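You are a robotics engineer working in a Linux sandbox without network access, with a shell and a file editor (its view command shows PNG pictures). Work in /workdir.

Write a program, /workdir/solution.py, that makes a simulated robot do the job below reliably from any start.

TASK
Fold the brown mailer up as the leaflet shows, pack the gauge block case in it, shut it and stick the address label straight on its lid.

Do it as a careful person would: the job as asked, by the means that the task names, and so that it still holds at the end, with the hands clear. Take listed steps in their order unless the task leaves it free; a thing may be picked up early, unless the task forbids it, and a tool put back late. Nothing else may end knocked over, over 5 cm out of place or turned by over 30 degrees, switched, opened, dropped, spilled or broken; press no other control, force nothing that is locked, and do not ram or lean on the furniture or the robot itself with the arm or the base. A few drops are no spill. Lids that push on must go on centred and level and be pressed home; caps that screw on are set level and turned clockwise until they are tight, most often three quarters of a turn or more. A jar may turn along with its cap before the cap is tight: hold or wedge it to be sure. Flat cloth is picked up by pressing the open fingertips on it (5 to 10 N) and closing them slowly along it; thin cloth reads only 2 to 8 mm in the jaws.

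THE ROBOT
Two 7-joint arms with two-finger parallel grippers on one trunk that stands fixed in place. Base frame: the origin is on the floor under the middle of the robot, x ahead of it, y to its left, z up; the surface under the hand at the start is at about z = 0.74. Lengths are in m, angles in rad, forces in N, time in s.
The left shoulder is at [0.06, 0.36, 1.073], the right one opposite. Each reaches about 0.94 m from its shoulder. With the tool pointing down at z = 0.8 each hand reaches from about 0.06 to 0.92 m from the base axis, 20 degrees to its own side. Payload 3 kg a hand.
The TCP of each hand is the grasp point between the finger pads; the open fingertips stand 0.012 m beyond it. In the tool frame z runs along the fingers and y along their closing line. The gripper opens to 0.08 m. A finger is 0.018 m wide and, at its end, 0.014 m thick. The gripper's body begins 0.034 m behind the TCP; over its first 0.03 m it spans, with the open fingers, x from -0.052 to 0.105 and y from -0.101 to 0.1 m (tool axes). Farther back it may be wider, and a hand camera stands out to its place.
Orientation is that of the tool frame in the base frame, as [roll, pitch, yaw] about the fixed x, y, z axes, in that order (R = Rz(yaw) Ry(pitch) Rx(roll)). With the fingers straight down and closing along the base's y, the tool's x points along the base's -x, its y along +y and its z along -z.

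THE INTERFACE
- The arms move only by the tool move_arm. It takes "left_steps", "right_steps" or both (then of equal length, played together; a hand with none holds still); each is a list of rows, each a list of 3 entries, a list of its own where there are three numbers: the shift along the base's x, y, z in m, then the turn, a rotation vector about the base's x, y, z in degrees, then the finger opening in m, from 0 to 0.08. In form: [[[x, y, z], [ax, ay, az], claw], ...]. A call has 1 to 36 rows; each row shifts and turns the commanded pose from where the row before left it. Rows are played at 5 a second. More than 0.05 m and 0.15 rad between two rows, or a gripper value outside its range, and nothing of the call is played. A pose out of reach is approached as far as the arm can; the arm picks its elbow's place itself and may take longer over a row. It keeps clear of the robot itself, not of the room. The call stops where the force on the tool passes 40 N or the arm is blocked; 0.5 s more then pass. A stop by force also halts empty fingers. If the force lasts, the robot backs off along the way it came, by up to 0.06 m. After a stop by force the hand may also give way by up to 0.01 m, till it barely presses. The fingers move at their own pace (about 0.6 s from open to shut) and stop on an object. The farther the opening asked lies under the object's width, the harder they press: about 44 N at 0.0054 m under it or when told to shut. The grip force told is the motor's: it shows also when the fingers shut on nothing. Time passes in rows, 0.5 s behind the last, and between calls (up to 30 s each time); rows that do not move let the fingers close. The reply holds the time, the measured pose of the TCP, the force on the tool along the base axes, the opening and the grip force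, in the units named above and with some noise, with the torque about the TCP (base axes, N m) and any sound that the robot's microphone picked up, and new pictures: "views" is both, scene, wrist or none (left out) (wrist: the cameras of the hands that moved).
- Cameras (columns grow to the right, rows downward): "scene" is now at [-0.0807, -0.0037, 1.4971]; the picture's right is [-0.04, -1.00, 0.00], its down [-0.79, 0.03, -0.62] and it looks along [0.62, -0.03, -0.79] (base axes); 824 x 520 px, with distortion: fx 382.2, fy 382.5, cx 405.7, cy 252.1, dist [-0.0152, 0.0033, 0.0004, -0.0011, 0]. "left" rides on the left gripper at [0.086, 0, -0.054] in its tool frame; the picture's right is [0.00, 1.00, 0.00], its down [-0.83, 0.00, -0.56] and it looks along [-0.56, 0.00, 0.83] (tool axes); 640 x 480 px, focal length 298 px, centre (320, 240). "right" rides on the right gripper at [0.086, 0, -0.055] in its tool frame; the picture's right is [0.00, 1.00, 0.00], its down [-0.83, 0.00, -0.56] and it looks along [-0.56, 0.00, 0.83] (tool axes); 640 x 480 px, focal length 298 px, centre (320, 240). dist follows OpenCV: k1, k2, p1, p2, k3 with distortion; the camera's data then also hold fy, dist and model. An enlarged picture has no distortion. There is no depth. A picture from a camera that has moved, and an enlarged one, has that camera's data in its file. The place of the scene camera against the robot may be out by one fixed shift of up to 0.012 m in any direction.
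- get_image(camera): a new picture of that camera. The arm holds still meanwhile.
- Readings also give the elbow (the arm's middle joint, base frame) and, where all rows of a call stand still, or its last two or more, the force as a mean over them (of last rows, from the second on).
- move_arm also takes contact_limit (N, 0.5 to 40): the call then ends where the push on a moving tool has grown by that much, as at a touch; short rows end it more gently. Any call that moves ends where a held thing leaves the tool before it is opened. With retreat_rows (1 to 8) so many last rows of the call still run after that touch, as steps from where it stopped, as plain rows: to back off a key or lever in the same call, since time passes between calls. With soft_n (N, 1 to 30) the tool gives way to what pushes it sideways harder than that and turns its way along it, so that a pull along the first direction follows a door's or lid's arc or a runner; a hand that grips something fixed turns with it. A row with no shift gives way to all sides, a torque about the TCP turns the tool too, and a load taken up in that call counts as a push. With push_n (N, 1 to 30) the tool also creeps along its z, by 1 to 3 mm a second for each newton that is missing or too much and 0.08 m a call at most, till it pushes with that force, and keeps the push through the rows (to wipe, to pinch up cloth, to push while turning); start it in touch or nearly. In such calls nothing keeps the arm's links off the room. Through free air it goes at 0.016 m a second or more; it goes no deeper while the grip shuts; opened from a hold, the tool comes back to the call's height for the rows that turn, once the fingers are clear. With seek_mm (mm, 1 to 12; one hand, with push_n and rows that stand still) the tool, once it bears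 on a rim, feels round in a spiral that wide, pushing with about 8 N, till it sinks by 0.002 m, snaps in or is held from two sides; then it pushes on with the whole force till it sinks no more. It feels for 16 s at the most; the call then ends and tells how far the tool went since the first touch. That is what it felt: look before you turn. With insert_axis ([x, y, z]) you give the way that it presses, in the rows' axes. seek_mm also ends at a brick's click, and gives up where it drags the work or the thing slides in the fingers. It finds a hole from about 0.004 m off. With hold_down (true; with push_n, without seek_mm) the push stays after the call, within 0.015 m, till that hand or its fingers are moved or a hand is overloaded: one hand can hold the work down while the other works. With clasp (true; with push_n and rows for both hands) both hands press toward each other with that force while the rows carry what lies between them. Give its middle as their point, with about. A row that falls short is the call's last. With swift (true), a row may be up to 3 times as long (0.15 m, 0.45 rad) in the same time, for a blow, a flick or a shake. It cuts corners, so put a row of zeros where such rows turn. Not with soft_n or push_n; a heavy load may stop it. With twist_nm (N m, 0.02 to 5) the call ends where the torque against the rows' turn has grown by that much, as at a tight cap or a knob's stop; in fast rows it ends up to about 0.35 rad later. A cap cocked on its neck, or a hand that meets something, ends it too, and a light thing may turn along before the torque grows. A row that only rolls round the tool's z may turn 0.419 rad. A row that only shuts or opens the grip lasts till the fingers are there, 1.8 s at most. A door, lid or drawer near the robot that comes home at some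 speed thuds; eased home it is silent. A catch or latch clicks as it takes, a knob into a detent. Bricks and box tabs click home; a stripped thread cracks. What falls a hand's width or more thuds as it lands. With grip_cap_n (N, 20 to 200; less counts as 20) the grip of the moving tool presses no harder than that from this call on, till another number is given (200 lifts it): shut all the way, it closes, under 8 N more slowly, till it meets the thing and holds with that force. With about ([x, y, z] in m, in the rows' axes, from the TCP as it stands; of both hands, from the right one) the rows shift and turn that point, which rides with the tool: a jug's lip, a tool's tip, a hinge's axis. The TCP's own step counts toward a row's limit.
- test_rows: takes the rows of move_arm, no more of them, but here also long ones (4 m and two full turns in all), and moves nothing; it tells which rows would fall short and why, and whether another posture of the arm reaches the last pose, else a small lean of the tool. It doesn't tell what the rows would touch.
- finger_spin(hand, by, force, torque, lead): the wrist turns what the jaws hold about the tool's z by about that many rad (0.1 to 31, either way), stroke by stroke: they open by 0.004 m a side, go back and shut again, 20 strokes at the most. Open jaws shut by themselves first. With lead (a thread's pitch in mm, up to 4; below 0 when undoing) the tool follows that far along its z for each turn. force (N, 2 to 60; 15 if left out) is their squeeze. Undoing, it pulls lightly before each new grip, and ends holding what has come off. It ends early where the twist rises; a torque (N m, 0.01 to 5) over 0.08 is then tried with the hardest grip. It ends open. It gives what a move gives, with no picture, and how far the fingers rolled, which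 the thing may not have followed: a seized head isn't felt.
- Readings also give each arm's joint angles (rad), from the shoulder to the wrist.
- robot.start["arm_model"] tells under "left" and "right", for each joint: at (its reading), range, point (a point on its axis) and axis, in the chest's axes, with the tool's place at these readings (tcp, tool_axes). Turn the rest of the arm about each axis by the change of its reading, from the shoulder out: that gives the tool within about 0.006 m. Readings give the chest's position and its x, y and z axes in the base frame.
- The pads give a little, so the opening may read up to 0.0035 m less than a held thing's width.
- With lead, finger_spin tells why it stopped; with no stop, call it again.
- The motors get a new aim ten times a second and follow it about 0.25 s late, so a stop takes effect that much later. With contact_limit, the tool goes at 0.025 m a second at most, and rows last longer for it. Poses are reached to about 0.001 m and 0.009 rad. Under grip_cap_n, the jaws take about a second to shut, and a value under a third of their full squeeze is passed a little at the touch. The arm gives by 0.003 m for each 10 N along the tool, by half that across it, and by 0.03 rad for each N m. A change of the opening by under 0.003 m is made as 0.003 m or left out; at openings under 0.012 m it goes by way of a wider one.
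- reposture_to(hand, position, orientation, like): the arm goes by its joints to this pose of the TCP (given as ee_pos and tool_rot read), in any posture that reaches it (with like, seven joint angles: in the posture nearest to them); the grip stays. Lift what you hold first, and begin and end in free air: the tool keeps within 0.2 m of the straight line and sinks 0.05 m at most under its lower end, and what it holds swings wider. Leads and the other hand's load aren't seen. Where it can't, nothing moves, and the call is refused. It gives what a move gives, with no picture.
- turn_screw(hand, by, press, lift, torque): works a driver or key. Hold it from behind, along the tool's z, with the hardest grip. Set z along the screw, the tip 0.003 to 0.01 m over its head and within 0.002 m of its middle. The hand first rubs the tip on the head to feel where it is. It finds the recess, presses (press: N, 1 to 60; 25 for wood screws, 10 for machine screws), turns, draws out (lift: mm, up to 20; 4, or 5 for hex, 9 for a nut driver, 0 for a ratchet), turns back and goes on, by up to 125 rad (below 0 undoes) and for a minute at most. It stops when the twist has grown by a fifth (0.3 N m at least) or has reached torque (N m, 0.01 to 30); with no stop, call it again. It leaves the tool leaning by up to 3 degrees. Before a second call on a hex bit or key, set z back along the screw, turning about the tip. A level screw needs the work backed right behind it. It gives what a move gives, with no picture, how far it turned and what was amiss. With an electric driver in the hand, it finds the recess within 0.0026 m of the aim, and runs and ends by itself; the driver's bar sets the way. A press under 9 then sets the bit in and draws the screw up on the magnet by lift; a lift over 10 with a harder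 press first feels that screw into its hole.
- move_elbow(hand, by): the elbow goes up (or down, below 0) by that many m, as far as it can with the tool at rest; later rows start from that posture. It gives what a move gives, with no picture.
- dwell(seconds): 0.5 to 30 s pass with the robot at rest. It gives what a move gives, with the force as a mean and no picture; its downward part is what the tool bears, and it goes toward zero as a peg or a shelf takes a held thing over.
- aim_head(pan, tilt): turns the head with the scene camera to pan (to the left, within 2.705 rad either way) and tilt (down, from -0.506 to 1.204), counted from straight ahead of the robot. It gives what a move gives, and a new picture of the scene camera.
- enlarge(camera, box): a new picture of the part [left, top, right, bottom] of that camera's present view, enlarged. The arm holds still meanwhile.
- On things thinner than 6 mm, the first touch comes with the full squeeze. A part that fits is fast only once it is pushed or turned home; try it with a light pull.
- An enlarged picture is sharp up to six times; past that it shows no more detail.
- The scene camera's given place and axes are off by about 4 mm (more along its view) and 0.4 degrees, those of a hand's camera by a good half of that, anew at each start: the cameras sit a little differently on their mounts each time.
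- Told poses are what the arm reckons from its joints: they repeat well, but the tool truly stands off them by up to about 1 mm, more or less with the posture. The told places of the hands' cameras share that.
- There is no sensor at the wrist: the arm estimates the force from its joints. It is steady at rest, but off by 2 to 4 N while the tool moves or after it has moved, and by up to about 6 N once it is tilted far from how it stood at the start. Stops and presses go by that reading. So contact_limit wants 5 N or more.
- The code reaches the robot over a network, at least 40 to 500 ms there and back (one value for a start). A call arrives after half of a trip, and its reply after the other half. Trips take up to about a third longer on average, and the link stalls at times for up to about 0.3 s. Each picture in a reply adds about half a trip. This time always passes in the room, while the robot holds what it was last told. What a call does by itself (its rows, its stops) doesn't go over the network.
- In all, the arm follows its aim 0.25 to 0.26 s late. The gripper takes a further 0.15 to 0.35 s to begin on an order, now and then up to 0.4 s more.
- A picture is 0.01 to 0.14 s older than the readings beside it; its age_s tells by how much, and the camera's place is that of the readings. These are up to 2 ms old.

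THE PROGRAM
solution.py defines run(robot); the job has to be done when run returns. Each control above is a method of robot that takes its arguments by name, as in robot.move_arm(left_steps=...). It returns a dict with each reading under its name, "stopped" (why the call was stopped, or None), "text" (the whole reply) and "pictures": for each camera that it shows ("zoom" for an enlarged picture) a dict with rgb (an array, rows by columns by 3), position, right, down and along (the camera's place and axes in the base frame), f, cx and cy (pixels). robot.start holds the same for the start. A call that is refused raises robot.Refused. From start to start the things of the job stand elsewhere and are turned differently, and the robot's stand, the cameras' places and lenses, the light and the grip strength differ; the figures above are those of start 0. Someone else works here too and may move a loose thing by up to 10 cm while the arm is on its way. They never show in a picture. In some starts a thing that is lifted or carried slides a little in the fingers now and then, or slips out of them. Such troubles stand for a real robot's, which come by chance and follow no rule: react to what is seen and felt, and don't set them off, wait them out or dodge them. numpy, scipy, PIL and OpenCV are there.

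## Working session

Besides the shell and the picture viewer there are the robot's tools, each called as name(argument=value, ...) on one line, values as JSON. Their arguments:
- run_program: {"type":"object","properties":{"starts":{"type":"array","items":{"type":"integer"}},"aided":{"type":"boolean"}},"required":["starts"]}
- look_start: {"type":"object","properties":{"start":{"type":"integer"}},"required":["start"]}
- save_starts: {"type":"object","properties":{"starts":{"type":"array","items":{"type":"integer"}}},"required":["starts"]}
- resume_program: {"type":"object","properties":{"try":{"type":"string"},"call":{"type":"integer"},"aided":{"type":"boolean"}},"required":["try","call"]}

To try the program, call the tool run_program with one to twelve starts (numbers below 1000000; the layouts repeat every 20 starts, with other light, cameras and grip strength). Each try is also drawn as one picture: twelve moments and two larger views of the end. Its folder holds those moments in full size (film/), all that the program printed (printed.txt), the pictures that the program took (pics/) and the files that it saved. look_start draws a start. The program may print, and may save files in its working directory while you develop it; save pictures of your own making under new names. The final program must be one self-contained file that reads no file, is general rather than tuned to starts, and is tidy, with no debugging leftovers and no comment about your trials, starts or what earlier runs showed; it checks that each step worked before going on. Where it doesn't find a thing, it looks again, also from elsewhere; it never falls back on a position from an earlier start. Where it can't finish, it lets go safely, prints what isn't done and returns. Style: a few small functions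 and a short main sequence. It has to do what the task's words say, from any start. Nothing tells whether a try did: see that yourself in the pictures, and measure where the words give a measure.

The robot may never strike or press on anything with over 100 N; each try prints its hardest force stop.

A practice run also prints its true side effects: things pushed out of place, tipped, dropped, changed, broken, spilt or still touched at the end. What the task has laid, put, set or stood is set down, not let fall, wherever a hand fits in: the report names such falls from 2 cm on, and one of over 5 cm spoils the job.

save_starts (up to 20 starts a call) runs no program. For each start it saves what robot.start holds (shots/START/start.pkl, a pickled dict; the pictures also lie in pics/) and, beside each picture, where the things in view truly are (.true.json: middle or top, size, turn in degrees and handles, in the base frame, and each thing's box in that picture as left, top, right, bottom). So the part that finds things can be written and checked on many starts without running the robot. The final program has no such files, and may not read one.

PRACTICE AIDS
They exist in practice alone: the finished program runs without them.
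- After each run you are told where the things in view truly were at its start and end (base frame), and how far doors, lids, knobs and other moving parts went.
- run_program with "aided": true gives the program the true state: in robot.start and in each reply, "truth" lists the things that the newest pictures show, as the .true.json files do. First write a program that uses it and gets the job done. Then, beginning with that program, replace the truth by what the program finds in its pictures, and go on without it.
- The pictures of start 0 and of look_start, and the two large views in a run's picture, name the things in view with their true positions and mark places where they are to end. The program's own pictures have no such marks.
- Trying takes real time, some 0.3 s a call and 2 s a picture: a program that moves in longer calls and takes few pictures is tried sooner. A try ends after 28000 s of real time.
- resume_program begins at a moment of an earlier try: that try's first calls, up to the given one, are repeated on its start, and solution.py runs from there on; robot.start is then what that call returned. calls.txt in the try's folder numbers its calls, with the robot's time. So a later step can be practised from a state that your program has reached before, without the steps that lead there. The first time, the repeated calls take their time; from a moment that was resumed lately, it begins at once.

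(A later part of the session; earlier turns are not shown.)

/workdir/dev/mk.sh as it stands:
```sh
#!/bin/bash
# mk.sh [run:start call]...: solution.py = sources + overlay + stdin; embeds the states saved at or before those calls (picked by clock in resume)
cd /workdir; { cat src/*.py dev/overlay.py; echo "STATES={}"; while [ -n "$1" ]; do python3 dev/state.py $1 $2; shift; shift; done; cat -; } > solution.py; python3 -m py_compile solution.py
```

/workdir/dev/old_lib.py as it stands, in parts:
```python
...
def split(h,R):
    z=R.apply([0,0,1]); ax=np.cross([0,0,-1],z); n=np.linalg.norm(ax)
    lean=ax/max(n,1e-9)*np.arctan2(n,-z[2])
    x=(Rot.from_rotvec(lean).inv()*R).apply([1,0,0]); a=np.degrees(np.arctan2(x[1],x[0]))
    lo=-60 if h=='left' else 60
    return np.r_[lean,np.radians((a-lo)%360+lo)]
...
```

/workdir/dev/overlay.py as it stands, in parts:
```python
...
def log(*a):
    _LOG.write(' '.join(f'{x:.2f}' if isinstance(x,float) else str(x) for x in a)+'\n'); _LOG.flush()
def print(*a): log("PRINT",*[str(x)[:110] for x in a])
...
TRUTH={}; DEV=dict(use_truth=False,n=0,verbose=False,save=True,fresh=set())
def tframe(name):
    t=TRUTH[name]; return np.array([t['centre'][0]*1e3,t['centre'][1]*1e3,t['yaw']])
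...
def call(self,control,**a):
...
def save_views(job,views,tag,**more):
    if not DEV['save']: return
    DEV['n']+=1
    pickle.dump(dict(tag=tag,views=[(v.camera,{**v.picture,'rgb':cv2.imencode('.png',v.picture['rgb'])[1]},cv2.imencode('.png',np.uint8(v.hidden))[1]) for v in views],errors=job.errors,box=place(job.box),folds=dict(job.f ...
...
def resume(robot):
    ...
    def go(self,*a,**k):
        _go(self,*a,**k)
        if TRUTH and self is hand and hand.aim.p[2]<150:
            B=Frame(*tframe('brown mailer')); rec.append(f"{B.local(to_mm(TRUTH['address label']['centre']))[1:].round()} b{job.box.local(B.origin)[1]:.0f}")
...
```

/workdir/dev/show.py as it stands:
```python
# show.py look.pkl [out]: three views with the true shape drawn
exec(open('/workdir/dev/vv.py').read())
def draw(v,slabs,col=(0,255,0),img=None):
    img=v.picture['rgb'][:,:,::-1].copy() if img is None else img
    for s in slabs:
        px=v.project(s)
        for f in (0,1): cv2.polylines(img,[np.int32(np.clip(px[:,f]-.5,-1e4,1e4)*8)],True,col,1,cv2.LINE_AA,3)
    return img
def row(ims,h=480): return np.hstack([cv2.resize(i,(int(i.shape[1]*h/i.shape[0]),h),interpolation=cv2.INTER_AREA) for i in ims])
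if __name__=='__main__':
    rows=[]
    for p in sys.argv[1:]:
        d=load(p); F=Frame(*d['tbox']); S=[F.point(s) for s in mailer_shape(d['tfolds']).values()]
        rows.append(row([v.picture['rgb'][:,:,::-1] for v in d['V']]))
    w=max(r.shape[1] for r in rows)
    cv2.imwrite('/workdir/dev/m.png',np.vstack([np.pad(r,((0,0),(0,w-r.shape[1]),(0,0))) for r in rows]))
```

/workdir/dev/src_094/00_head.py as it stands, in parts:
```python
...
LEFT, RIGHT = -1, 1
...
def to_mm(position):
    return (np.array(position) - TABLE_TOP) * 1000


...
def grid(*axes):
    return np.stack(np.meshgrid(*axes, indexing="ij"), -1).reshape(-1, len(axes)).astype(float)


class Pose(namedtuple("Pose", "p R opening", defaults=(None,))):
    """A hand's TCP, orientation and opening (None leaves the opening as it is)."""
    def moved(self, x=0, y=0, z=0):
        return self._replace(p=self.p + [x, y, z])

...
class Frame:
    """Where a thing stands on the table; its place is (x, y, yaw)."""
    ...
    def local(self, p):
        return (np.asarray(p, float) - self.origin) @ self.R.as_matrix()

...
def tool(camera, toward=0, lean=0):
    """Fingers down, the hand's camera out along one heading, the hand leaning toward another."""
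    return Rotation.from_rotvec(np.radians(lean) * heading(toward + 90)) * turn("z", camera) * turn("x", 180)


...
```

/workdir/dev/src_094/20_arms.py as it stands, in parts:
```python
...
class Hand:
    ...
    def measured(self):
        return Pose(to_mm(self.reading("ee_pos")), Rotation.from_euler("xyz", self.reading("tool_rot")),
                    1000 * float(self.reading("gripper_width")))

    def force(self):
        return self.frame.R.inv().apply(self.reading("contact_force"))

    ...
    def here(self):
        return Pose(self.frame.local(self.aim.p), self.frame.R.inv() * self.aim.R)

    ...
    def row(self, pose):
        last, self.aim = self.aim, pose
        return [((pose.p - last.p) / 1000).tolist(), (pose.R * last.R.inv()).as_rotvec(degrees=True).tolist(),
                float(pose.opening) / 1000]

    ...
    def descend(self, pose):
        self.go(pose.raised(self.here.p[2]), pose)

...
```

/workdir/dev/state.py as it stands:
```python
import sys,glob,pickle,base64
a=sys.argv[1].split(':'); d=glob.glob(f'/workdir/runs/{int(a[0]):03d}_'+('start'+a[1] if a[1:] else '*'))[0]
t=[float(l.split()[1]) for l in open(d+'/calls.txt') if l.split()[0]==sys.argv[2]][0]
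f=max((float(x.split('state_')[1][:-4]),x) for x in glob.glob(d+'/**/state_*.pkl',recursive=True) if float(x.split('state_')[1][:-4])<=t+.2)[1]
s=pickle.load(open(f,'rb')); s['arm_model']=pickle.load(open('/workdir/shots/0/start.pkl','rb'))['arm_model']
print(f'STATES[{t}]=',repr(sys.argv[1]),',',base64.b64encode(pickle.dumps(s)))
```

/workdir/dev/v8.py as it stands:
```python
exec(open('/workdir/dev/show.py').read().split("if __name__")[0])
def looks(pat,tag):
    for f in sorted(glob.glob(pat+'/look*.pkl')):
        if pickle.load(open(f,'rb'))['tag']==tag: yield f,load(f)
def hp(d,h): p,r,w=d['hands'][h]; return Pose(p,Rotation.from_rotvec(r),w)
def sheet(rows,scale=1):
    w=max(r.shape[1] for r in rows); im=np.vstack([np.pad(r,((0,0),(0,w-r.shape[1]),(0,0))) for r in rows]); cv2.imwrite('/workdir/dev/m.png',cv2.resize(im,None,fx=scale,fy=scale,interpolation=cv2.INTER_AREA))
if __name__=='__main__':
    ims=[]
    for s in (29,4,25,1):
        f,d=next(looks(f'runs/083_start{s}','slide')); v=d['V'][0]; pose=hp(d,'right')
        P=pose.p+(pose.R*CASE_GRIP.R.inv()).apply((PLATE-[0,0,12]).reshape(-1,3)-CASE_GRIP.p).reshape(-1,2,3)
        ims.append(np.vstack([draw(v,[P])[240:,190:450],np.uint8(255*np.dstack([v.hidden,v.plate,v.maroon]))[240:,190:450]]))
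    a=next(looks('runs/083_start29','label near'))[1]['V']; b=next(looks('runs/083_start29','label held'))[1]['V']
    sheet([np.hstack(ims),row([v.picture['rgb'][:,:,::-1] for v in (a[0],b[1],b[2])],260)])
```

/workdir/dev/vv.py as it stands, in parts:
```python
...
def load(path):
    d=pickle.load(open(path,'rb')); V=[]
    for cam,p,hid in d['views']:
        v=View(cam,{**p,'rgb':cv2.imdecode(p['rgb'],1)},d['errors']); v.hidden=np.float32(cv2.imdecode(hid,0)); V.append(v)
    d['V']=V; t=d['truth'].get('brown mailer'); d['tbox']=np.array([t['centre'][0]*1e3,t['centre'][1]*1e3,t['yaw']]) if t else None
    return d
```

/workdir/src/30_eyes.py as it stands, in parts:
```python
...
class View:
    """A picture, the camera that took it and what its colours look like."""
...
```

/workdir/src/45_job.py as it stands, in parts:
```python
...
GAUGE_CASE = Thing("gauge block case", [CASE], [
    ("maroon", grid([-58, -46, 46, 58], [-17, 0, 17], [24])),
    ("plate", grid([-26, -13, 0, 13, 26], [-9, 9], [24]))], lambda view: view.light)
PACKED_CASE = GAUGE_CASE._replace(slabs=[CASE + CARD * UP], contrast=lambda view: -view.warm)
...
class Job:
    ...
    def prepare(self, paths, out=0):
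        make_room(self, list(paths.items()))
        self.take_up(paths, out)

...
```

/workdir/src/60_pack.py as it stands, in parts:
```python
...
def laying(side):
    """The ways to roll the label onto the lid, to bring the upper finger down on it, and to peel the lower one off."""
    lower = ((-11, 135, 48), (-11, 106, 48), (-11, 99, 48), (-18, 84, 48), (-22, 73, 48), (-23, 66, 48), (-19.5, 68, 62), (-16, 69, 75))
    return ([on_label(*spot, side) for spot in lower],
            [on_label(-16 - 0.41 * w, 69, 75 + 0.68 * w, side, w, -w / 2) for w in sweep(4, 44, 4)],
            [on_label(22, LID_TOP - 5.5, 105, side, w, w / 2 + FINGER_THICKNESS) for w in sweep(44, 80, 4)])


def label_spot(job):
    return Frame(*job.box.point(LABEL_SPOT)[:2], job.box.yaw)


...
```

resume_program(try="095_start137", call=685, aided=true)

```text
start 137: the program ran to its end; ended at 1562 s after 74 calls; force stops 0; side effects: none; picture: runs/098_start137/film.png
truly, at the start (base frame, m): brown mailer middle [0.42, -0.059, 0.741], turned -81.0 degrees; gauge block case middle [0.6, -0.234, 0.752], turned 111.0 degrees; brown mailer inside top [0.424, -0.058, 0.743], turned -81.0 degrees; address label middle [0.492, 0.256, 0.815], turned -119.0 degrees; label feeder middle [0.53, 0.236, 0.777], turned -119.0 degrees; triangle plug gauge middle [0.536, -0.407, 0.786], turned -90.0 degrees; large round plug gauge middle [0.592, -0.407, 0.786], turned -90.0 degrees; brown mailer left lid wing middle [0.557, 0.058, 0.741], turned to 0.0 degrees (shut 90.0, open 0.0); small round plug gauge middle [0.48, -0.407, 0.786], turned -90.0 degrees; brown mailer right back ear middle [0.511, -0.154, 0.741], turned to 0.0 degrees (shut 90.0, open 0.0); brown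 mailer right lid wing middle [0.586, -0.129, 0.741], turned to 0.0 degrees (shut 90.0, open 0.0); brown mailer left back ear middle [0.478, 0.059, 0.741], turned to 0.0 degrees (shut 90.0, open 0.0); brown mailer right inner wall middle [0.445, -0.225, 0.741], turned to 0.0 degrees (shut 90.0, open 0.0); brown mailer right wall top middle [0.441, -0.198, 0.741], turned to 0.0 degrees (shut 90.0, open 0.0); brown mailer right outer wall middle [0.437, -0.171, 0.741], turned to -0.0 degrees (shut 90.0, open 0.0); brown mailer left inner wall middle [0.394, 0.107, 0.741], turned to 0.0 degrees (shut 90.0, open 0.0)
truly, at the end (base frame, m): brown mailer middle [0.357, 0.027, 0.741], turned -80.0 degrees; gauge block case middle [0.367, 0.029, 0.755], turned 95.0 degrees; brown mailer inside top [0.361, 0.028, 0.743], turned -80.0 degrees; address label middle [0.492, 0.256, 0.815], turned -119.0 degrees; brown mailer tuck flap middle [0.411, 0.037, 0.913], turned to -0.8 degrees (shut 90.0, open 0.0); brown mailer left lid wing middle [0.378, 0.109, 0.843], turned to 90.3 degrees (shut 90.0, open 0.0); brown mailer right lid wing middle [0.406, -0.041, 0.843], turned to 93.4 degrees (shut 90.0, open 0.0); brown mailer right wall top middle [0.372, -0.057, 0.791], turned to 81.0 degrees (shut 90.0, open 0.0); brown mailer lid middle [0.409, 0.037, 0.841], turned to -0.2 degrees (shut 90.0, open 0.0); brown mailer left wall top middle [0.341, 0.111, 0.791], turned to 86.4 degrees (shut 90.0, open 0.0); label feeder middle [0.53, 0.236, 0.777], turned -119.0 degrees; brown mailer right outer wall middle [0.373, -0.06, 0.766], turned to 89.5 degrees (shut 90.0, open 0.0); brown mailer right inner wall middle [0.371, -0.053, 0.767], turned to 98.0 degrees (shut 90.0, open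 0.0); brown mailer right front ear middle [0.342, -0.062, 0.765], turned to 89.4 degrees (shut 90.0, open 0.0); brown mailer left outer wall middle [0.341, 0.114, 0.766], turned to 89.4 degrees (shut 90.0, open 0.0); brown mailer left inner wall middle [0.342, 0.107, 0.767], turned to 92.7 degrees (shut 90.0, open 0.0)
truly, parts that move: brown mailer left lid wing turns from 90 (shut) to 0 (open) degrees: 0 at the start, 0 to 90.3 on the way, 90.3 at the end; brown mailer right back ear turns from 90 (shut) to 0 (open) degrees: 0 at the start, 0 to 89.4 on the way, 89.4 at the end; brown mailer right lid wing turns from 90 (shut) to 0 (open) degrees: 0 at the start, 0 to 93.4 on the way, 93.4 at the end; brown mailer left back ear turns from 90 (shut) to 0 (open) degrees: 0 at the start, 0 to 89.4 on the way, 89.4 at the end; brown mailer right inner wall turns from 90 (shut) to 0 (open) degrees: 0 at the start, 0 to 98 on the way, 98 at the end; brown mailer right wall top turns from 90 (shut) to 0 (open) degrees: 0 at the start, 0 to 81.1 on the way, 81 at the end; brown mailer right outer wall turns from 90 (shut) to 0 (open) degrees: -0 at the start, -0 to 89.5 on the way, 89.5 at the end; brown mailer left inner wall turns from 90 (shut) to 0 (open) degrees: 0 at the start, 0 to 92.7 on the way, 92.7 at the end
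```

```bash
cd /workdir; grep -v "^  @" runs/098_start137/log.txt | cut -c1-220 | head -30
```

```text
   on edge [ 553.3 -155.4  275.5] [ 553.3 -155.4   95.5] {'name': 'gauge block case', 'centre': [0.553, -0.156, 0.766], 'size': [0.135, 0.052, 0.024], 'yaw': 95.0, 'tilt': 90, 'foot_top_z': [0.74, 0.792]}
   followed [ 553.3 -155.4   95.5] -> [ 569.8 -158.6   95.5] err [16.8 -2.6  0.5]
@1436.8 pack case: moved err [-0.   1.6  0.1] F 3
   tipped {'name': 'gauge block case', 'centre': [0.573, -0.154, 0.752], 'size': [0.135, 0.052, 0.024], 'yaw': 95.0, 'tilt': 0, 'foot_top_z': [0.74, 0.764]}
located gauge block case [ 574.9 -154.1  -85. ] err [ 1.9 -0.1  0. ]
   drag 0.50 False
   slide 0.00 true [-0.5  0.1 -4.1] 5
   slide 0.00 true [-0.8 -0.5 -4. ] 41
@1557.7 pack case: moved err [-0.6  1.2  0.5] F 5
[ 0.3 11.8  0. ]
END addre [-202.1  172.7   75. ] -39.00 0 gauge [-0.2 10.2 15. ] -5.00 0 L=-0 TF=-1 FW=90 BW=90
```

```bash
cd /workdir; cat > /tmp/t.py <<'E'
s=open('/workdir/dev/v24.py').read()
s=s.replace("C={'w'","PACKED_CASE=PACKED_CASE._replace(marks=[('maroon',grid([-63,-46,46,63],[-22,0,22],[27])),GAUGE_CASE.marks[1]])\nC={'w'")
exec(s)
E
python3 /tmp/t.py | awk '{printf "%s %s %s %s %s %s;", $2,$3,$4,$5,$6,$7}'; echo; grep -n "label left\|label right" runs/095_start127/log.txt; python3 - <<'E'
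import pickle,glob
for f in sorted(glob.glob('/workdir/runs/095_start127/look*.pkl'))[-8:]:
    d=pickle.load(open(f,'rb')); print(f[-10:],d['tag'],d['clock'])
E
```

```text
0.96 0.0 0.9 -0.0 0.58 ;0.98 0.1 -0.4 -0.2 0.58 ;0.98 0.3 0.5 -0.6 0.67 ;0.91 -0.1 1.1 0.1 0.70 ;0.96 0.0 1.0 0.2 0.63 ;0.94 0.3 -0.4 0.1 0.72 ;0.94 0.3 -0.4 -0.6 0.59 ;1.00 1.3 0.2 -0.2 0.69 ;0.92 -1.2 -1.5 -1.4 0.61 ;0.91 -0.5 0.8 0.2 0.72 ;0.97 1.6 3.9 0.1 0.48 ;0.97 -0.7 -1.7 0.2 0.60 ;1.00 1.0 -0.6 -0.3 0.63 ;0.95 -1.7 1.3 0.2 0.62 ;1.00 -0.6 -0.9 -0.1 0.60 ;0.99 -0.1 0.8 -1.3 0.62 ;1.00 0.4 0.0 -1.0 0.53 ;0.90 -0.8 -5.0 4.8 0.36 ;1.00 0.1 -0.2 -0.8 0.58 ;0.98 0.8 2.1 -0.4 0.56 ;1.00 -0.0 1.1 -0.1 0.55 ;0.05 -239.1 -91.3 4.3 0.08 ;0.99 0.0 -0.4 -0.2 0.56 ;0.93 -0.2 -1.2 -0.6 0.65 ;down 0.80 -1.4 -1.8 -0.7 0.39;
30:    label left [-2.3 -3.1 41. ] -73.00 -73 52 w 0.30
look47.pkl shut lid 1231.2
look48.pkl recognise address label 1250.3
look49.pkl confirm stick label on 1274.5
look50.pkl stick label on 1296.3
look51.pkl label on lid 1296.3
look52.pkl confirm press label down 1309.7
look53.pkl press label down 1342.4
look54.pkl label on lid 1342.4
```

```bash
cd /workdir; cat > dev/lab.py <<'E'
def lab_setup(robot):
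    job=resume(robot); hand,other=job.hands[LEFT],job.hands[RIGHT]; hand.frame=label_spot(job); hand.laden=True; DEV['held']=['address label']
    side=RIGHT if hand.here.R.apply([1,0,0])[0]>0 else LEFT
    p=Pose(np.array([175,5,95.]),tool(0,0,42),80); other.prepare(job.box,[p]); other.descend(p)
    V=[]
    def shot(tag):
        v=View('right',job.link.call('enlarge',camera='right',box=[200,110,440,290])['pictures']['zoom'],job.errors); V.append(v)
        B=Frame(*tframe('brown mailer')); log(tag,B.local(to_mm(TRUTH['address label']['centre'])),TRUTH['address label'].get('tilt'),hand.force(),round(hand.measured().opening,1))
    return job,hand,side,V,shot
E
{ cat dev/lab.py; cat <<'E'
def run(robot):
    job,hand,side,V,shot=lab_setup(robot); lower,spread,peel=laying(side); log(side)
    hand.go(lower[1],step=15); shot('l1')
    for k in range(2,8): hand.go(lower[k],step=3); shot(f'l{k}')
    for k in (0,2,5): hand.go(*spread[k:{0:2,2:5,5:11}[k]],yielding=True); shot(f's{k}')
    hand.go(peel[0], step=1.5, yielding=True); shot('p0')
    hand.go(*peel, peel[-1], peel[-1].moved(y=-2, z=12), yielding=True); shot('end')
    save_views(job,V,'lay')
E
} | dev/mk.sh 95:127 670
```

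```text
(no output)
```

resume_program(try="095_start127", call=670, aided=true)

```text
start 127: the program ran to its end; ended at 1305 s after 28 calls; force stops 0; side effects: none; picture: runs/099_start127/film.png
truly, at the start (base frame, m): brown mailer middle [0.562, -0.181, 0.741], turned -77.0 degrees; gauge block case middle [0.733, -0.317, 0.752], turned 11.0 degrees; brown mailer inside top [0.566, -0.18, 0.743], turned -77.0 degrees; address label middle [0.686, 0.148, 0.815], turned -104.0 degrees; square plug gauge middle [0.524, -0.507, 0.786], turned -90.0 degrees; small round plug gauge middle [0.58, -0.507, 0.786], turned -90.0 degrees; brown mailer right front ear middle [0.512, -0.302, 0.741], turned to -0.0 degrees (shut 90.0, open 0.0); brown mailer right inner wall middle [0.599, -0.345, 0.741], turned to 0.0 degrees (shut 90.0, open 0.0); brown mailer right wall top middle [0.593, -0.318, 0.741], turned to 0.0 degrees (shut 90.0, open 0.0); brown mailer right outer wall middle [0.587, -0.291, 0.741], turned to -0.0 degrees (shut 90.0, open 0.0); triangle plug gauge middle [0.636, -0.507, 0.786], turned -90.0 degrees; brown mailer front wall middle [0.487, -0.198, 0.741], turned to 0.0 degrees (shut 90.0, open 0.0); gauge holder middle [0.608, -0.507, 0.748], turned -90.0 degrees; brown mailer right back ear middle [0.659, -0.269, 0.741], turned to 0.0 degrees (shut 90.0, open 0.0); large round plug gauge middle [0.692, -0.507, 0.786], turned -90.0 degrees; brown mailer back wall middle [0.637, -0.164, 0.741], turned to -0.0 degrees (shut 90.0, open 0.0)
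truly, at the end (base frame, m): brown mailer middle [0.481, -0.006, 0.741], turned -72.0 degrees; address label middle [0.484, -0.028, 0.79], turned -73.0 degrees; brown mailer lid middle [0.482, -0.006, 0.788], turned to 91.4 degrees (shut 90.0, open 0.0); brown mailer front wall middle [0.431, -0.023, 0.766], turned to 89.3 degrees (shut 90.0, open 0.0); brown mailer right wall top middle [0.507, -0.088, 0.791], turned to 80.5 degrees (shut 90.0, open 0.0); brown mailer right inner wall middle [0.506, -0.084, 0.768], turned to 98.5 degrees (shut 90.0, open 0.0); brown mailer right outer wall middle [0.509, -0.091, 0.766], turned to 89.5 degrees (shut 90.0, open 0.0); brown mailer back wall middle [0.531, 0.009, 0.766], turned to 91.2 degrees (shut 90.0, open 0.0); brown mailer left wall top middle [0.455, 0.075, 0.791], turned to 79.3 degrees (shut 90.0, open 0.0); brown mailer left lid wing middle [0.458, 0.067, 0.77], turned to 90.2 degrees (shut 90.0, open 0.0); brown mailer left inner wall middle [0.457, 0.071, 0.768], turned to 99.7 degrees (shut 90.0, open 0.0); brown mailer left outer wall middle [0.454, 0.078, 0.766], turned to 89.5 degrees (shut 90.0, open 0.0); label feeder middle [0.728, 0.138, 0.777], turned -104.0 degrees; square plug gauge middle [0.524, -0.507, 0.786], turned -90.0 degrees; small round plug gauge middle [0.58, -0.507, 0.786], turned -90.0 degrees; triangle plug gauge middle [0.636, -0.507, 0.786], turned -90.0 degrees
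truly, parts that move: brown mailer right front ear turns from 90 (shut) to 0 (open) degrees: -0 at the start, -37.9 to 153.9 on the way, 89.4 at the end; brown mailer right inner wall turns from 90 (shut) to 0 (open) degrees: 0 at the start, 0 to 105.3 on the way, 98.5 at the end; brown mailer right wall top turns from 90 (shut) to 0 (open) degrees: 0 at the start, 0 to 92.8 on the way, 80.5 at the end; brown mailer right outer wall turns from 90 (shut) to 0 (open) degrees: -0 at the start, -0.1 to 90.5 on the way, 89.5 at the end; brown mailer front wall turns from 90 (shut) to 0 (open) degrees: 0 at the start, 0 to 149.1 on the way, 89.3 at the end; brown mailer right back ear turns from 90 (shut) to 0 (open) degrees: 0 at the start, -25.1 to 150.4 on the way, 89.5 at the end; brown mailer back wall turns from 90 (shut) to 0 (open) degrees: -0 at the start, -0 to 146.9 on the way, 91.2 at the end; brown mailer left outer wall turns from 90 (shut) to 0 (open) degrees: -0 at the start, -0 to 90.6 on the way, 89.5 at the end
```

```bash
cd /workdir; cut -c1-200 runs/099_start127/log.txt | head -30; cat > dev/v26.py <<'E'
exec(open('/workdir/dev/v8.py').read().split("if __name__=='__main__':\n    ims")[0])
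f,d=next(looks(sys.argv[1],'lay')); ims=[v.picture['rgb'][:,:,::-1] for v in d['V']]
sheet([row(ims[k:k+4],290) for k in range(0,len(ims),4)])
E
python3 dev/v26.py runs/099_start127
```

```text
-1
l1 [21.2  0.8 83. ] 52 [-0.2 -1.  -0.8] 0.30
l2 [21.1  4.  80. ] 45 [-1.2 -2.1 -0.1] 0.30
l3 [21.8  2.8 72. ] 30 [-1.  -1.6 -0.2] 0.30
l4 [20.9 -0.1 66. ] 19 [-1.1 -2.6 -1.3] 0.30
l5 [21.8 -0.4 63. ] 10 [-0.3 -1.9 -0.7] 0.30
l6 [21.5  1.4 64. ] 9 [-0.6 -0.2 -0.1] 0.30
l7 [21.8  5.5 66. ] 9 [ 0.1 -1.2  1.2] 0.30
s0 [21.5  4.6 66. ] 11 [ 0.7 -0.6  1.1] 8.60
s2 [21.8  2.4 67. ] 26 [ 0.   1.4 -0.7] 20.50
s5 [21.5 -4.9 50. ] 2 [-0.5  0.8  0.1] 44.60
p0 [21.5 -4.9 50. ] 3 [-2.5 -0.2  9.4] 44.20
end [21.9 -3.9 50. ] 3 [ 1.3  1.4 -1.6] 79.90
```

View /workdir/dev/m.png

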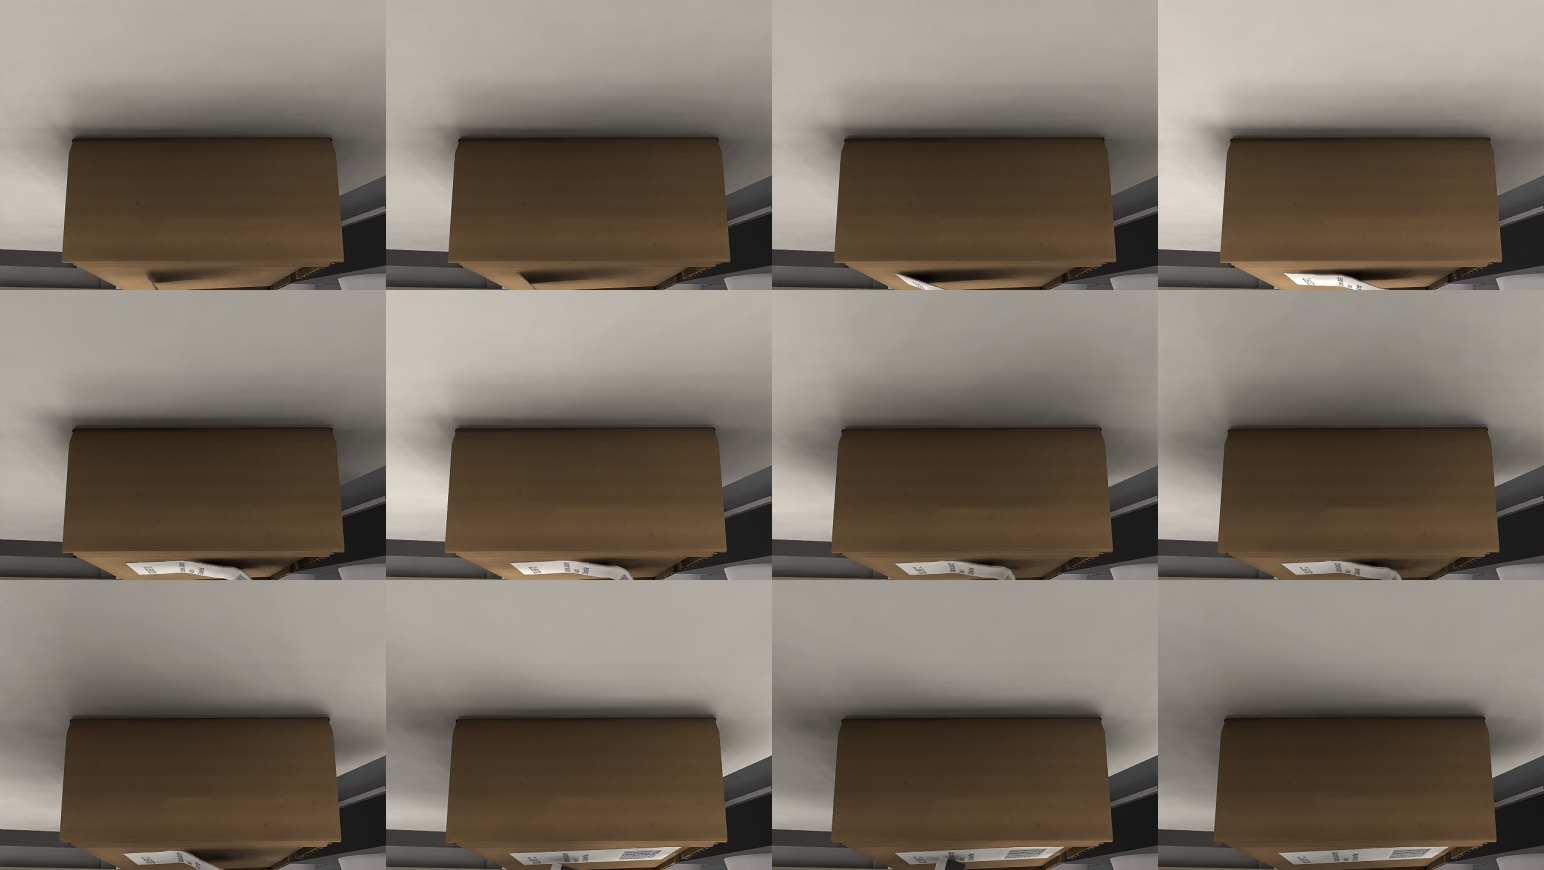

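```bash
cd /workdir; wc -l src/*.py; cat src/60_pack.py
```

```text
  124 src/00_head.py
  106 src/10_model.py
  205 src/20_arms.py
  126 src/30_eyes.py
   91 src/32_fit.py
   80 src/35_room.py
  127 src/40_fold.py
  196 src/45_job.py
  208 src/50_steps.py
  165 src/55_place.py
  314 src/60_pack.py
   77 src/70_main.py
 1819 total
# ---------------------------------------------------------------- packing and labelling

CASE_GRIP, CARRYING_HEIGHT = tip_at((35, 0, 1), tool(0, 0, 20.5)), 128
LABEL_SPOT = np.array([19, -5, 0])
SLANTED = Rotation.from_euler("xyz", (34.6, -18.3, -11.5), degrees=True)


def carrying(middle, R=Rotation.identity(), opening=0):
    """The hand with the gripped case's middle at this point."""
    return Pose(np.array(middle) + R.apply(CASE_GRIP.p), R * CASE_GRIP.R, opening)


INTO_TRAY = [carrying(spot, SLANTED) for spot in ((0, -62, 125), (0, -10, 105), (-1, 3, 60), (-2, 4, 44))]


def case_grip(job, case):
    """The right hand's best way from gripping the case by one end to the front of the tray, and its merit.

    The way leads round the lid; only if that is hard does it lead over it.
    """
    (x, y, _), best = job.box.local(case.origin), (None, -np.inf)
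    for corners, height in (([(np.clip(x, -220, 220), min(y, front), 0) for front in (-110, -160)], CARRYING_HEIGHT), ([(0, -105, 0)], 240)):
        options = []
        for half_turn, corner in product((0, 180), corners):
            yaws = np.interp([0, 0.8, 1], [0, 1], (np.array([case.yaw + half_turn, job.box.yaw]) + 290) % 360 - 290)
            first, corner, last = np.c_[[case.origin[:2], *job.box.point([corner, (0, -130, 0)])[:, :2]], yaws]
            way = [Frame(*place).pose(carrying((0, 0, height))) for place in np.linspace(first, corner, 5)]
            way += [Frame(*place).pose(carrying((0, 0, z)))
                    for *place, z in np.linspace([*corner, height], [*last, CARRYING_HEIGHT], 4)[1:]]
            options.append((job.hands[RIGHT], [Frame(*first).pose(carrying((0, 0, 12), opening=80)), *way]))
        best = max(best, handiest(options, round_case(job))[1:], key=lambda pick: pick[1])
        if best[1] > 0.45:
            break
    return best


def round_case(job):
    return job.room.clearance(job.loose()[1:] + list(map(job.box.point, job.mailer().slabs)))


def case_drags(job, clearance):
    """Straight ways across the table, shortest first, that end where the hand fits round the case."""
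    shifts = grid(sweep(-280, 280, 35), sweep(-280, 280, 35), sweep(-60, 60, 30))
    shifts = shifts[np.argsort(np.linalg.norm(shifts, axis=1))][1:]
    ways = job.case.place + sweep(0, 1, 0.125)[:, None] * shifts[:, None]
    gaps, hand = clearance(underside([CASE]), ways), underside(hand_parts([carrying((0, 0, 12), opening=80)]))
    passable = (gaps >= np.minimum(gaps[:, :1], 15) - 2).all(1) & (job.room.footing(ways[:, -1]) > 70)
    return ways[passable & (np.maximum(*[clearance(hand, ways[:, -1] + [0, 0, yaw]) for yaw in (0, 180)]) > 14)]


def free_case(job, wanted):
    """Drags the case by its top to where gripping it has at least this merit; tells whether there is such a place."""
    clearance, hand, best = round_case(job), job.hands[RIGHT], None
    for way in thinned(case_drags(job, clearance), 70):
        _, merit = case_grip(job, Frame(*way[-1]))
        if merit > wanted:
            _, path, ease = handiest([(hand, [Frame(*place).pose(tip_at((0, 0, 24), tool(camera), opening)) for place in way])
                                      for camera, opening in ((90, 80), (270, 80), (0, 24), (180, 24))], clearance)
            if ease + 0.15 > wanted:
                wanted, best = min(merit, ease + 0.15) + 0.05, path
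        if wanted > 0.7:
            break
    if best:
        hand.prepare(Frame(), best)
        hand.descend(best[0].backed(60))
        job.recognise(GAUGE_CASE, job.case, hand)
        hand.press(best[0], 11)
        hand.go(*[pose.moved(z=hand.here.p[2] - pose.p[2]) for pose in best[1:]], step=5)
        hand.rise()
    return bool(best)


def grip_slide(view, hand):
    """How far the case has slid along itself in the fingers, beyond the error of measuring; it is then hidden in the view."""
    pose, ends = hand.measured(), block(51, 23, -67.5, 67.5)[..., [2, 0, 1]] + [0, 0, 12]

    def predict(slide):
        corners = turn("y", slide[2]).apply(np.r_[CASE, ends].reshape(-1, 3) - [35, 0, 12]) + [35 + slide[0], slide[3], slide[1]]
        return [list(view.project(pose.p + (pose.R * CASE_GRIP.R.inv()).apply(corners - CASE_GRIP.p)).reshape(2, 4, 2, 2))]

    slide, share = match([view], predict, np.zeros(4), [6, 3, 5, 1], (30, 14, 6), lambda view: view.light - 1.5 * view.warm)
    if share < 0.35 or np.abs(slide / [14, 8, 9, 5]).max() > 1:
        raise Trouble("the case has slid in the fingers")
    view.hidden = np.maximum(view.hidden, cv2.dilate(view.cover(predict(slide)[0]), np.ones((15, 15))))
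    return slide[0] - np.clip(slide[0], -5, 1)


def case_on_edge(job):
    """Finds a case that may have fallen; if it stands on its edge, gives its frame, with its plate facing -y."""
    hand = job.hands[RIGHT]
    job.stand_back()
    rough, _ = search([job.view("scene")], CASE_ON_EDGE.marks, ANYWHERE, np.arange(0, 180, 10))
    zoom = job.zoom(Frame(*rough).origin, 170)
    hand.prepare(Frame(*rough), [Pose(np.array([0, 40, HOVER]), tool(90), 80)])
    view, places = job.view(hand.name), rough[:2] + grid(*[sweep(-72, 72, 6)] * 2)
    lying, standing = (seek(thing, [view, zoom], places) for thing in (GAUGE_CASE, CASE_ON_EDGE))
    job.case = max(lying, standing, key=lambda fit: fit[1] * fit[2])[0]
    if np.linalg.norm(job.case.origin - job.box.origin) < 75:
        raise Trouble("the case lies askew in the mailer")
    if job.case is standing[0]:
        near = np.sign(job.case.local(view.eye)[1])
        middle, ends = (sample(view.light, view.project(job.case.point(grid(xs, [12 * near], [20, 26, 32])))).mean()
                        for xs in (sweep(-26, 26, 4), (-54, 54)))
        plate_side = near if middle > ends + 0.3 else -near
        return Frame(*job.case.place + [0, 0, 180 * (plate_side > 0)])


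def tip_over(job, case):
    """Takes the standing case by its top and leans it over until it lies down with its plate up."""
    grips = [tip_at((x, 0, 34), tool(camera), 56) for x, camera in product((0, -35, 35), (0, 180))]
    hand, path, _ = handiest([(job.hands[RIGHT], [case.pose(rocked(grip, a, (0, 12, 0))) for a in sweep(0, 33, 3)])
                              for grip in grips], round_case(job))
    hand.prepare(Frame(), path)
    hand.reach(path[0])
    hand.jaws(0, 3)
    hand.go(*[pose.moved(z=1).opened(0) for pose in path])
    hand.jaws(56, 4, yielding=True)
    hand.go(hand.here.backed(60), step=5)


def take_case(job):
    """Gets the right hand round the case; gives the way from there to the front of the tray."""
    hand = job.hands[RIGHT]
    for drags in range(4):
        job.case = job.locate(GAUGE_CASE)
        path, merit = case_grip(job, job.case)
        if merit > 0.55 or drags == 3 or not free_case(job, max(merit + 0.12, 0.25)):
            break
    if merit < 0.2:
        raise Trouble("there is no room to grip the case")
    hand.prepare(Frame(), path + [job.box.pose(pose) for pose in INTO_TRAY])
    hand.descend(path[0].backed(60))
    job.recognise(GAUGE_CASE, job.case, hand)
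    hand.reach(path[0])
    return path


def pack_case(job):
    """Lowers the case slantwise, so that the hand fits in beside the lid, and lets go once it is on the floor."""
    right, standing = job.hands[RIGHT], job.lifted and case_on_edge(job)
    make_room(job, [(right, [carrying((0, -130, CARRYING_HEIGHT)), *INTO_TRAY]), *closing_paths(job)],
              [job.case.point(block(330, 220, 0, 200)), *round_feeder(job)])
    if standing:
        tip_over(job, standing)
    path = take_case(job)
    right.jaws(0, 3)
    if not 45 < right.measured().opening < 56:
        raise Trouble("the case is not between the fingers")
    job.lifted = True
    try:
        right.go(path[1], step=15)
        grip_slide(job.view(right.name), right)
        right.go(*path[2:], job.box.pose(INTO_TRAY[0]), step=20)
        view = job.view(right.name)
        along = grip_slide(view, right)
        job.confirm(view)
        inward = [job.box.pose(pose.moved(x=-along)) for pose in INTO_TRAY]
        right.go(*inward[:2], step=20)
        right.go(inward[2], step=5)
        right.go(inward[3], step=2)
    except Trouble:
        put_back(job, path)
        raise
    right.jaws(58, 4)
    right.go(inward[1].opened(58), job.box.pose(carrying((0, -100, 160), SLANTED, 58)), step=10)


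def put_back(job, path):
    """Sets the case down where it came from, if the right hand still has it."""
    hand = job.hands[RIGHT]
    if 45 < hand.measured().opening < 56:
        way = [*map(job.box.pose, INTO_TRAY[1::-1]), *path[:0:-1]]
        nearest = np.argmin([np.linalg.norm(pose.p - hand.aim.p) for pose in way])
        hand.go(*[pose.moved(z=25) for pose in way[nearest:]], step=20)
        hand.go(path[0].opened(0).moved(z=30), step=10)
        hand.go(path[0].opened(0).moved(z=1), step=3, contact_limit=15)


def case_in_tray(job):
    """Where the case lies on the mailer's floor; None if it is not there."""
    with suppress(Trouble):
        case = find_near(PACKED_CASE, [job.zoom(job.box.point([0, 0, 30]), 120)], job.box.place)
        if np.all(np.abs(job.box.local(case.point(CASE))[..., :2]) < [88, 60]):
            return Frame(*job.box.local(case.origin)[:2])


def off_centre(case):
    """How far to the right the case lies where the lid's wings come down."""
    return case.point([0, -26, 0])[0]


def case_centred(job):
    case = case_in_tray(job)
    return case and abs(off_centre(case)) < 5.5


def centre_case(job):
    """Makes way for the lid's wings: one finger draws the case toward the other, which is outside a side wall."""
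    case, hand = case_in_tray(job), job.hands[RIGHT]
    if not case or abs(off_centre(case)) < 4.5:
        return
    y, side = case.origin[1], -np.sign(off_centre(case))

    def astride(wall, opening):
        return holding(side * (wall - opening / 2), y - 4, tool(270, 270, 33), opening, CARD + 24)

    job.prepare({hand: [astride(93, 80).backed(90), astride(93, 80)]})
    hand.reach(astride(93, 80).backed(8))
    hand.go(astride(89.5, 80).moved(z=4), step=1)
    hand.press(astride(89.5, 80), 15)
    for opening in sweep(80, 80 - 0.8 * abs(off_centre(case)), 4)[1:]:
        hand.go(*[hand.here.moved(x=side * (hand.aim.opening - opening) / 2).opened(opening)] * 3)
    hand.go(hand.here.moved(z=8), step=2)
    hand.jaws(80)
    hand.go(hand.here.backed(90), step=15)


def on_label(y, z, pitch, camera_side, opening=0, edge=0):
    """The fingertips (or a spot edge mm above them) over the label's middle line, pointing along it and down by pitch."""
    return tip_at((0, y, z), tool(mirror(camera_side, 0), 270, 90 - pitch), opening, (0, -camera_side * edge))


def round_feeder(job):
    """The room that a hand needs at the label."""
    parts = hand_parts([job.label.pose(on_label(y, 75, 46, LEFT)) for y in (-60, -28)])
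    return [part for part in parts if part[:, 2].min() < 65]


def taking(side, pitch):
    """From high above to the label's free end, and up again with it."""
    way = ((-58, 115, 30), (-58, 83, 30), (-28, 75, 30), (-28, 90, 0), (-34, 135, 0))
    return [on_label(20, 252, 46, side, 30), *[on_label(y, z, pitch, side, w) for y, z, w in way], on_label(20, 252, 46, side)]


def laying(side):
    """The ways to roll the label onto the lid, to bring the upper finger down on it, and to peel the lower one off."""
    lower = ((-11, 135, 48), (-11, 106, 48), (-11, 99, 48), (-18, 84, 48), (-22, 73, 48), (-23, 66, 48), (-19.5, 68, 62), (-16, 69, 75))
    return ([on_label(*spot, side) for spot in lower],
            [on_label(-16 - 0.41 * w, 69, 75 + 0.68 * w, side, w, -w / 2) for w in sweep(4, 44, 4)],
            [on_label(22, LID_TOP - 5.5, 105, side, w, w / 2 + FINGER_THICKNESS) for w in sweep(44, 80, 4)])


def label_spot(job):
    return Frame(*job.box.point(LABEL_SPOT)[:2], job.box.yaw)


def label_grip(job):
    """The handiest hand for taking and laying the label, the side of its camera and its pitch at the feeder."""
    clearance, picks = job.room.clearance([]), []
    for hand, side, pitch in product(job.hands.values(), HANDS, (46, 54)):
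        merit = min(handiness(hand, list(map(frame.pose, path)), clearance)
                    for frame, path in ((job.label, taking(side, pitch)), (label_spot(job), sum(laying(side), []))))
        picks.append((min(merit, 0.7) - pitch / 80, hand, side, pitch))
    return max(picks, key=lambda pick: pick[0])[1:]


def take_label(job, hand, take):
    """Pinches the label's free end and peels the rest off the feeder."""
    hand.prepare(job.label, take)
    hand.go(take[1])
    job.recognise(WAITING_LABEL, job.label, hand)
    hand.go(take[2], step=15)
    hand.go(take[3], step=5)
    hand.jaws(12, 3)
    hand.jaws(0, 3)
    hand.laden = True
    hand.go(*take[4:6], step=4)
    hand.go(take[6], step=20)


def lay_label(job, hand, side):
    """Lays the label's far end on the lid and lowers the rest; one finger then holds it down while the other peels off."""
    other, (lower, spread, peel) = job.hands[-hand.side], laying(side)
    other.park()
    hand.prepare(label_spot(job), [*lower, peel[-1]])
    job.watch(other)
    hand.go(lower[0], step=15)
    job.confirm(job.view(other.name))
    hand.go(lower[1], step=15)
    hand.go(*lower[2:], step=3)
    hand.laden = False
    hand.go(*spread, spread[-1], yielding=True)
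    hand.go(peel[0], step=1.5, yielding=True)
    hand.go(*peel, peel[-1], peel[-1].moved(y=-2, z=12), yielding=True)


def stick_label(job):
    if not any(hand.laden for hand in job.hands.values()):
        job.label = job.locate(WAITING_LABEL, job.label.place[:2] + grid(*[sweep(-132, 132, 12)] * 2))
        hand, side, pitch = label_grip(job)
        take_label(job, hand, taking(side, pitch))
        job.lay_label = partial(lay_label, job, hand, side)
    job.lay_label()


def label_on_lid(job):
    """Where the label lies on the lid; None if it is not there."""
    with suppress(Trouble):
        return find_near(STUCK_LABEL, [job.zoom(job.box.point([0, 0, LID_TOP]), 110)], label_spot(job).place)


def label_straight(job):
    label = label_on_lid(job)
    return label and abs(label.yaw - job.box.yaw) < 6 and np.all(np.abs(job.box.local(label.point(LABEL))[..., :2]) < [80, 56])


def press_label(job):
    hand, middle = job.hands[RIGHT], job.box.local((label_on_lid(job) or label_spot(job)).origin)
    dabs = [tip_at((x, y, LID_TOP - 4 - 0.05 * (52.5 - y)), tool(0)) for x, y in middle[:2] + grid([-19, 0, 19], [27, 9, -9, -27])]
    job.prepare({hand: dabs})
    hand.descend(dabs[0].moved(z=16))
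    hand.go(*[dab.moved(z=z) for dab in dabs for z in (15, 9, 4, 0, 0, 0, 15)], step=15)
```

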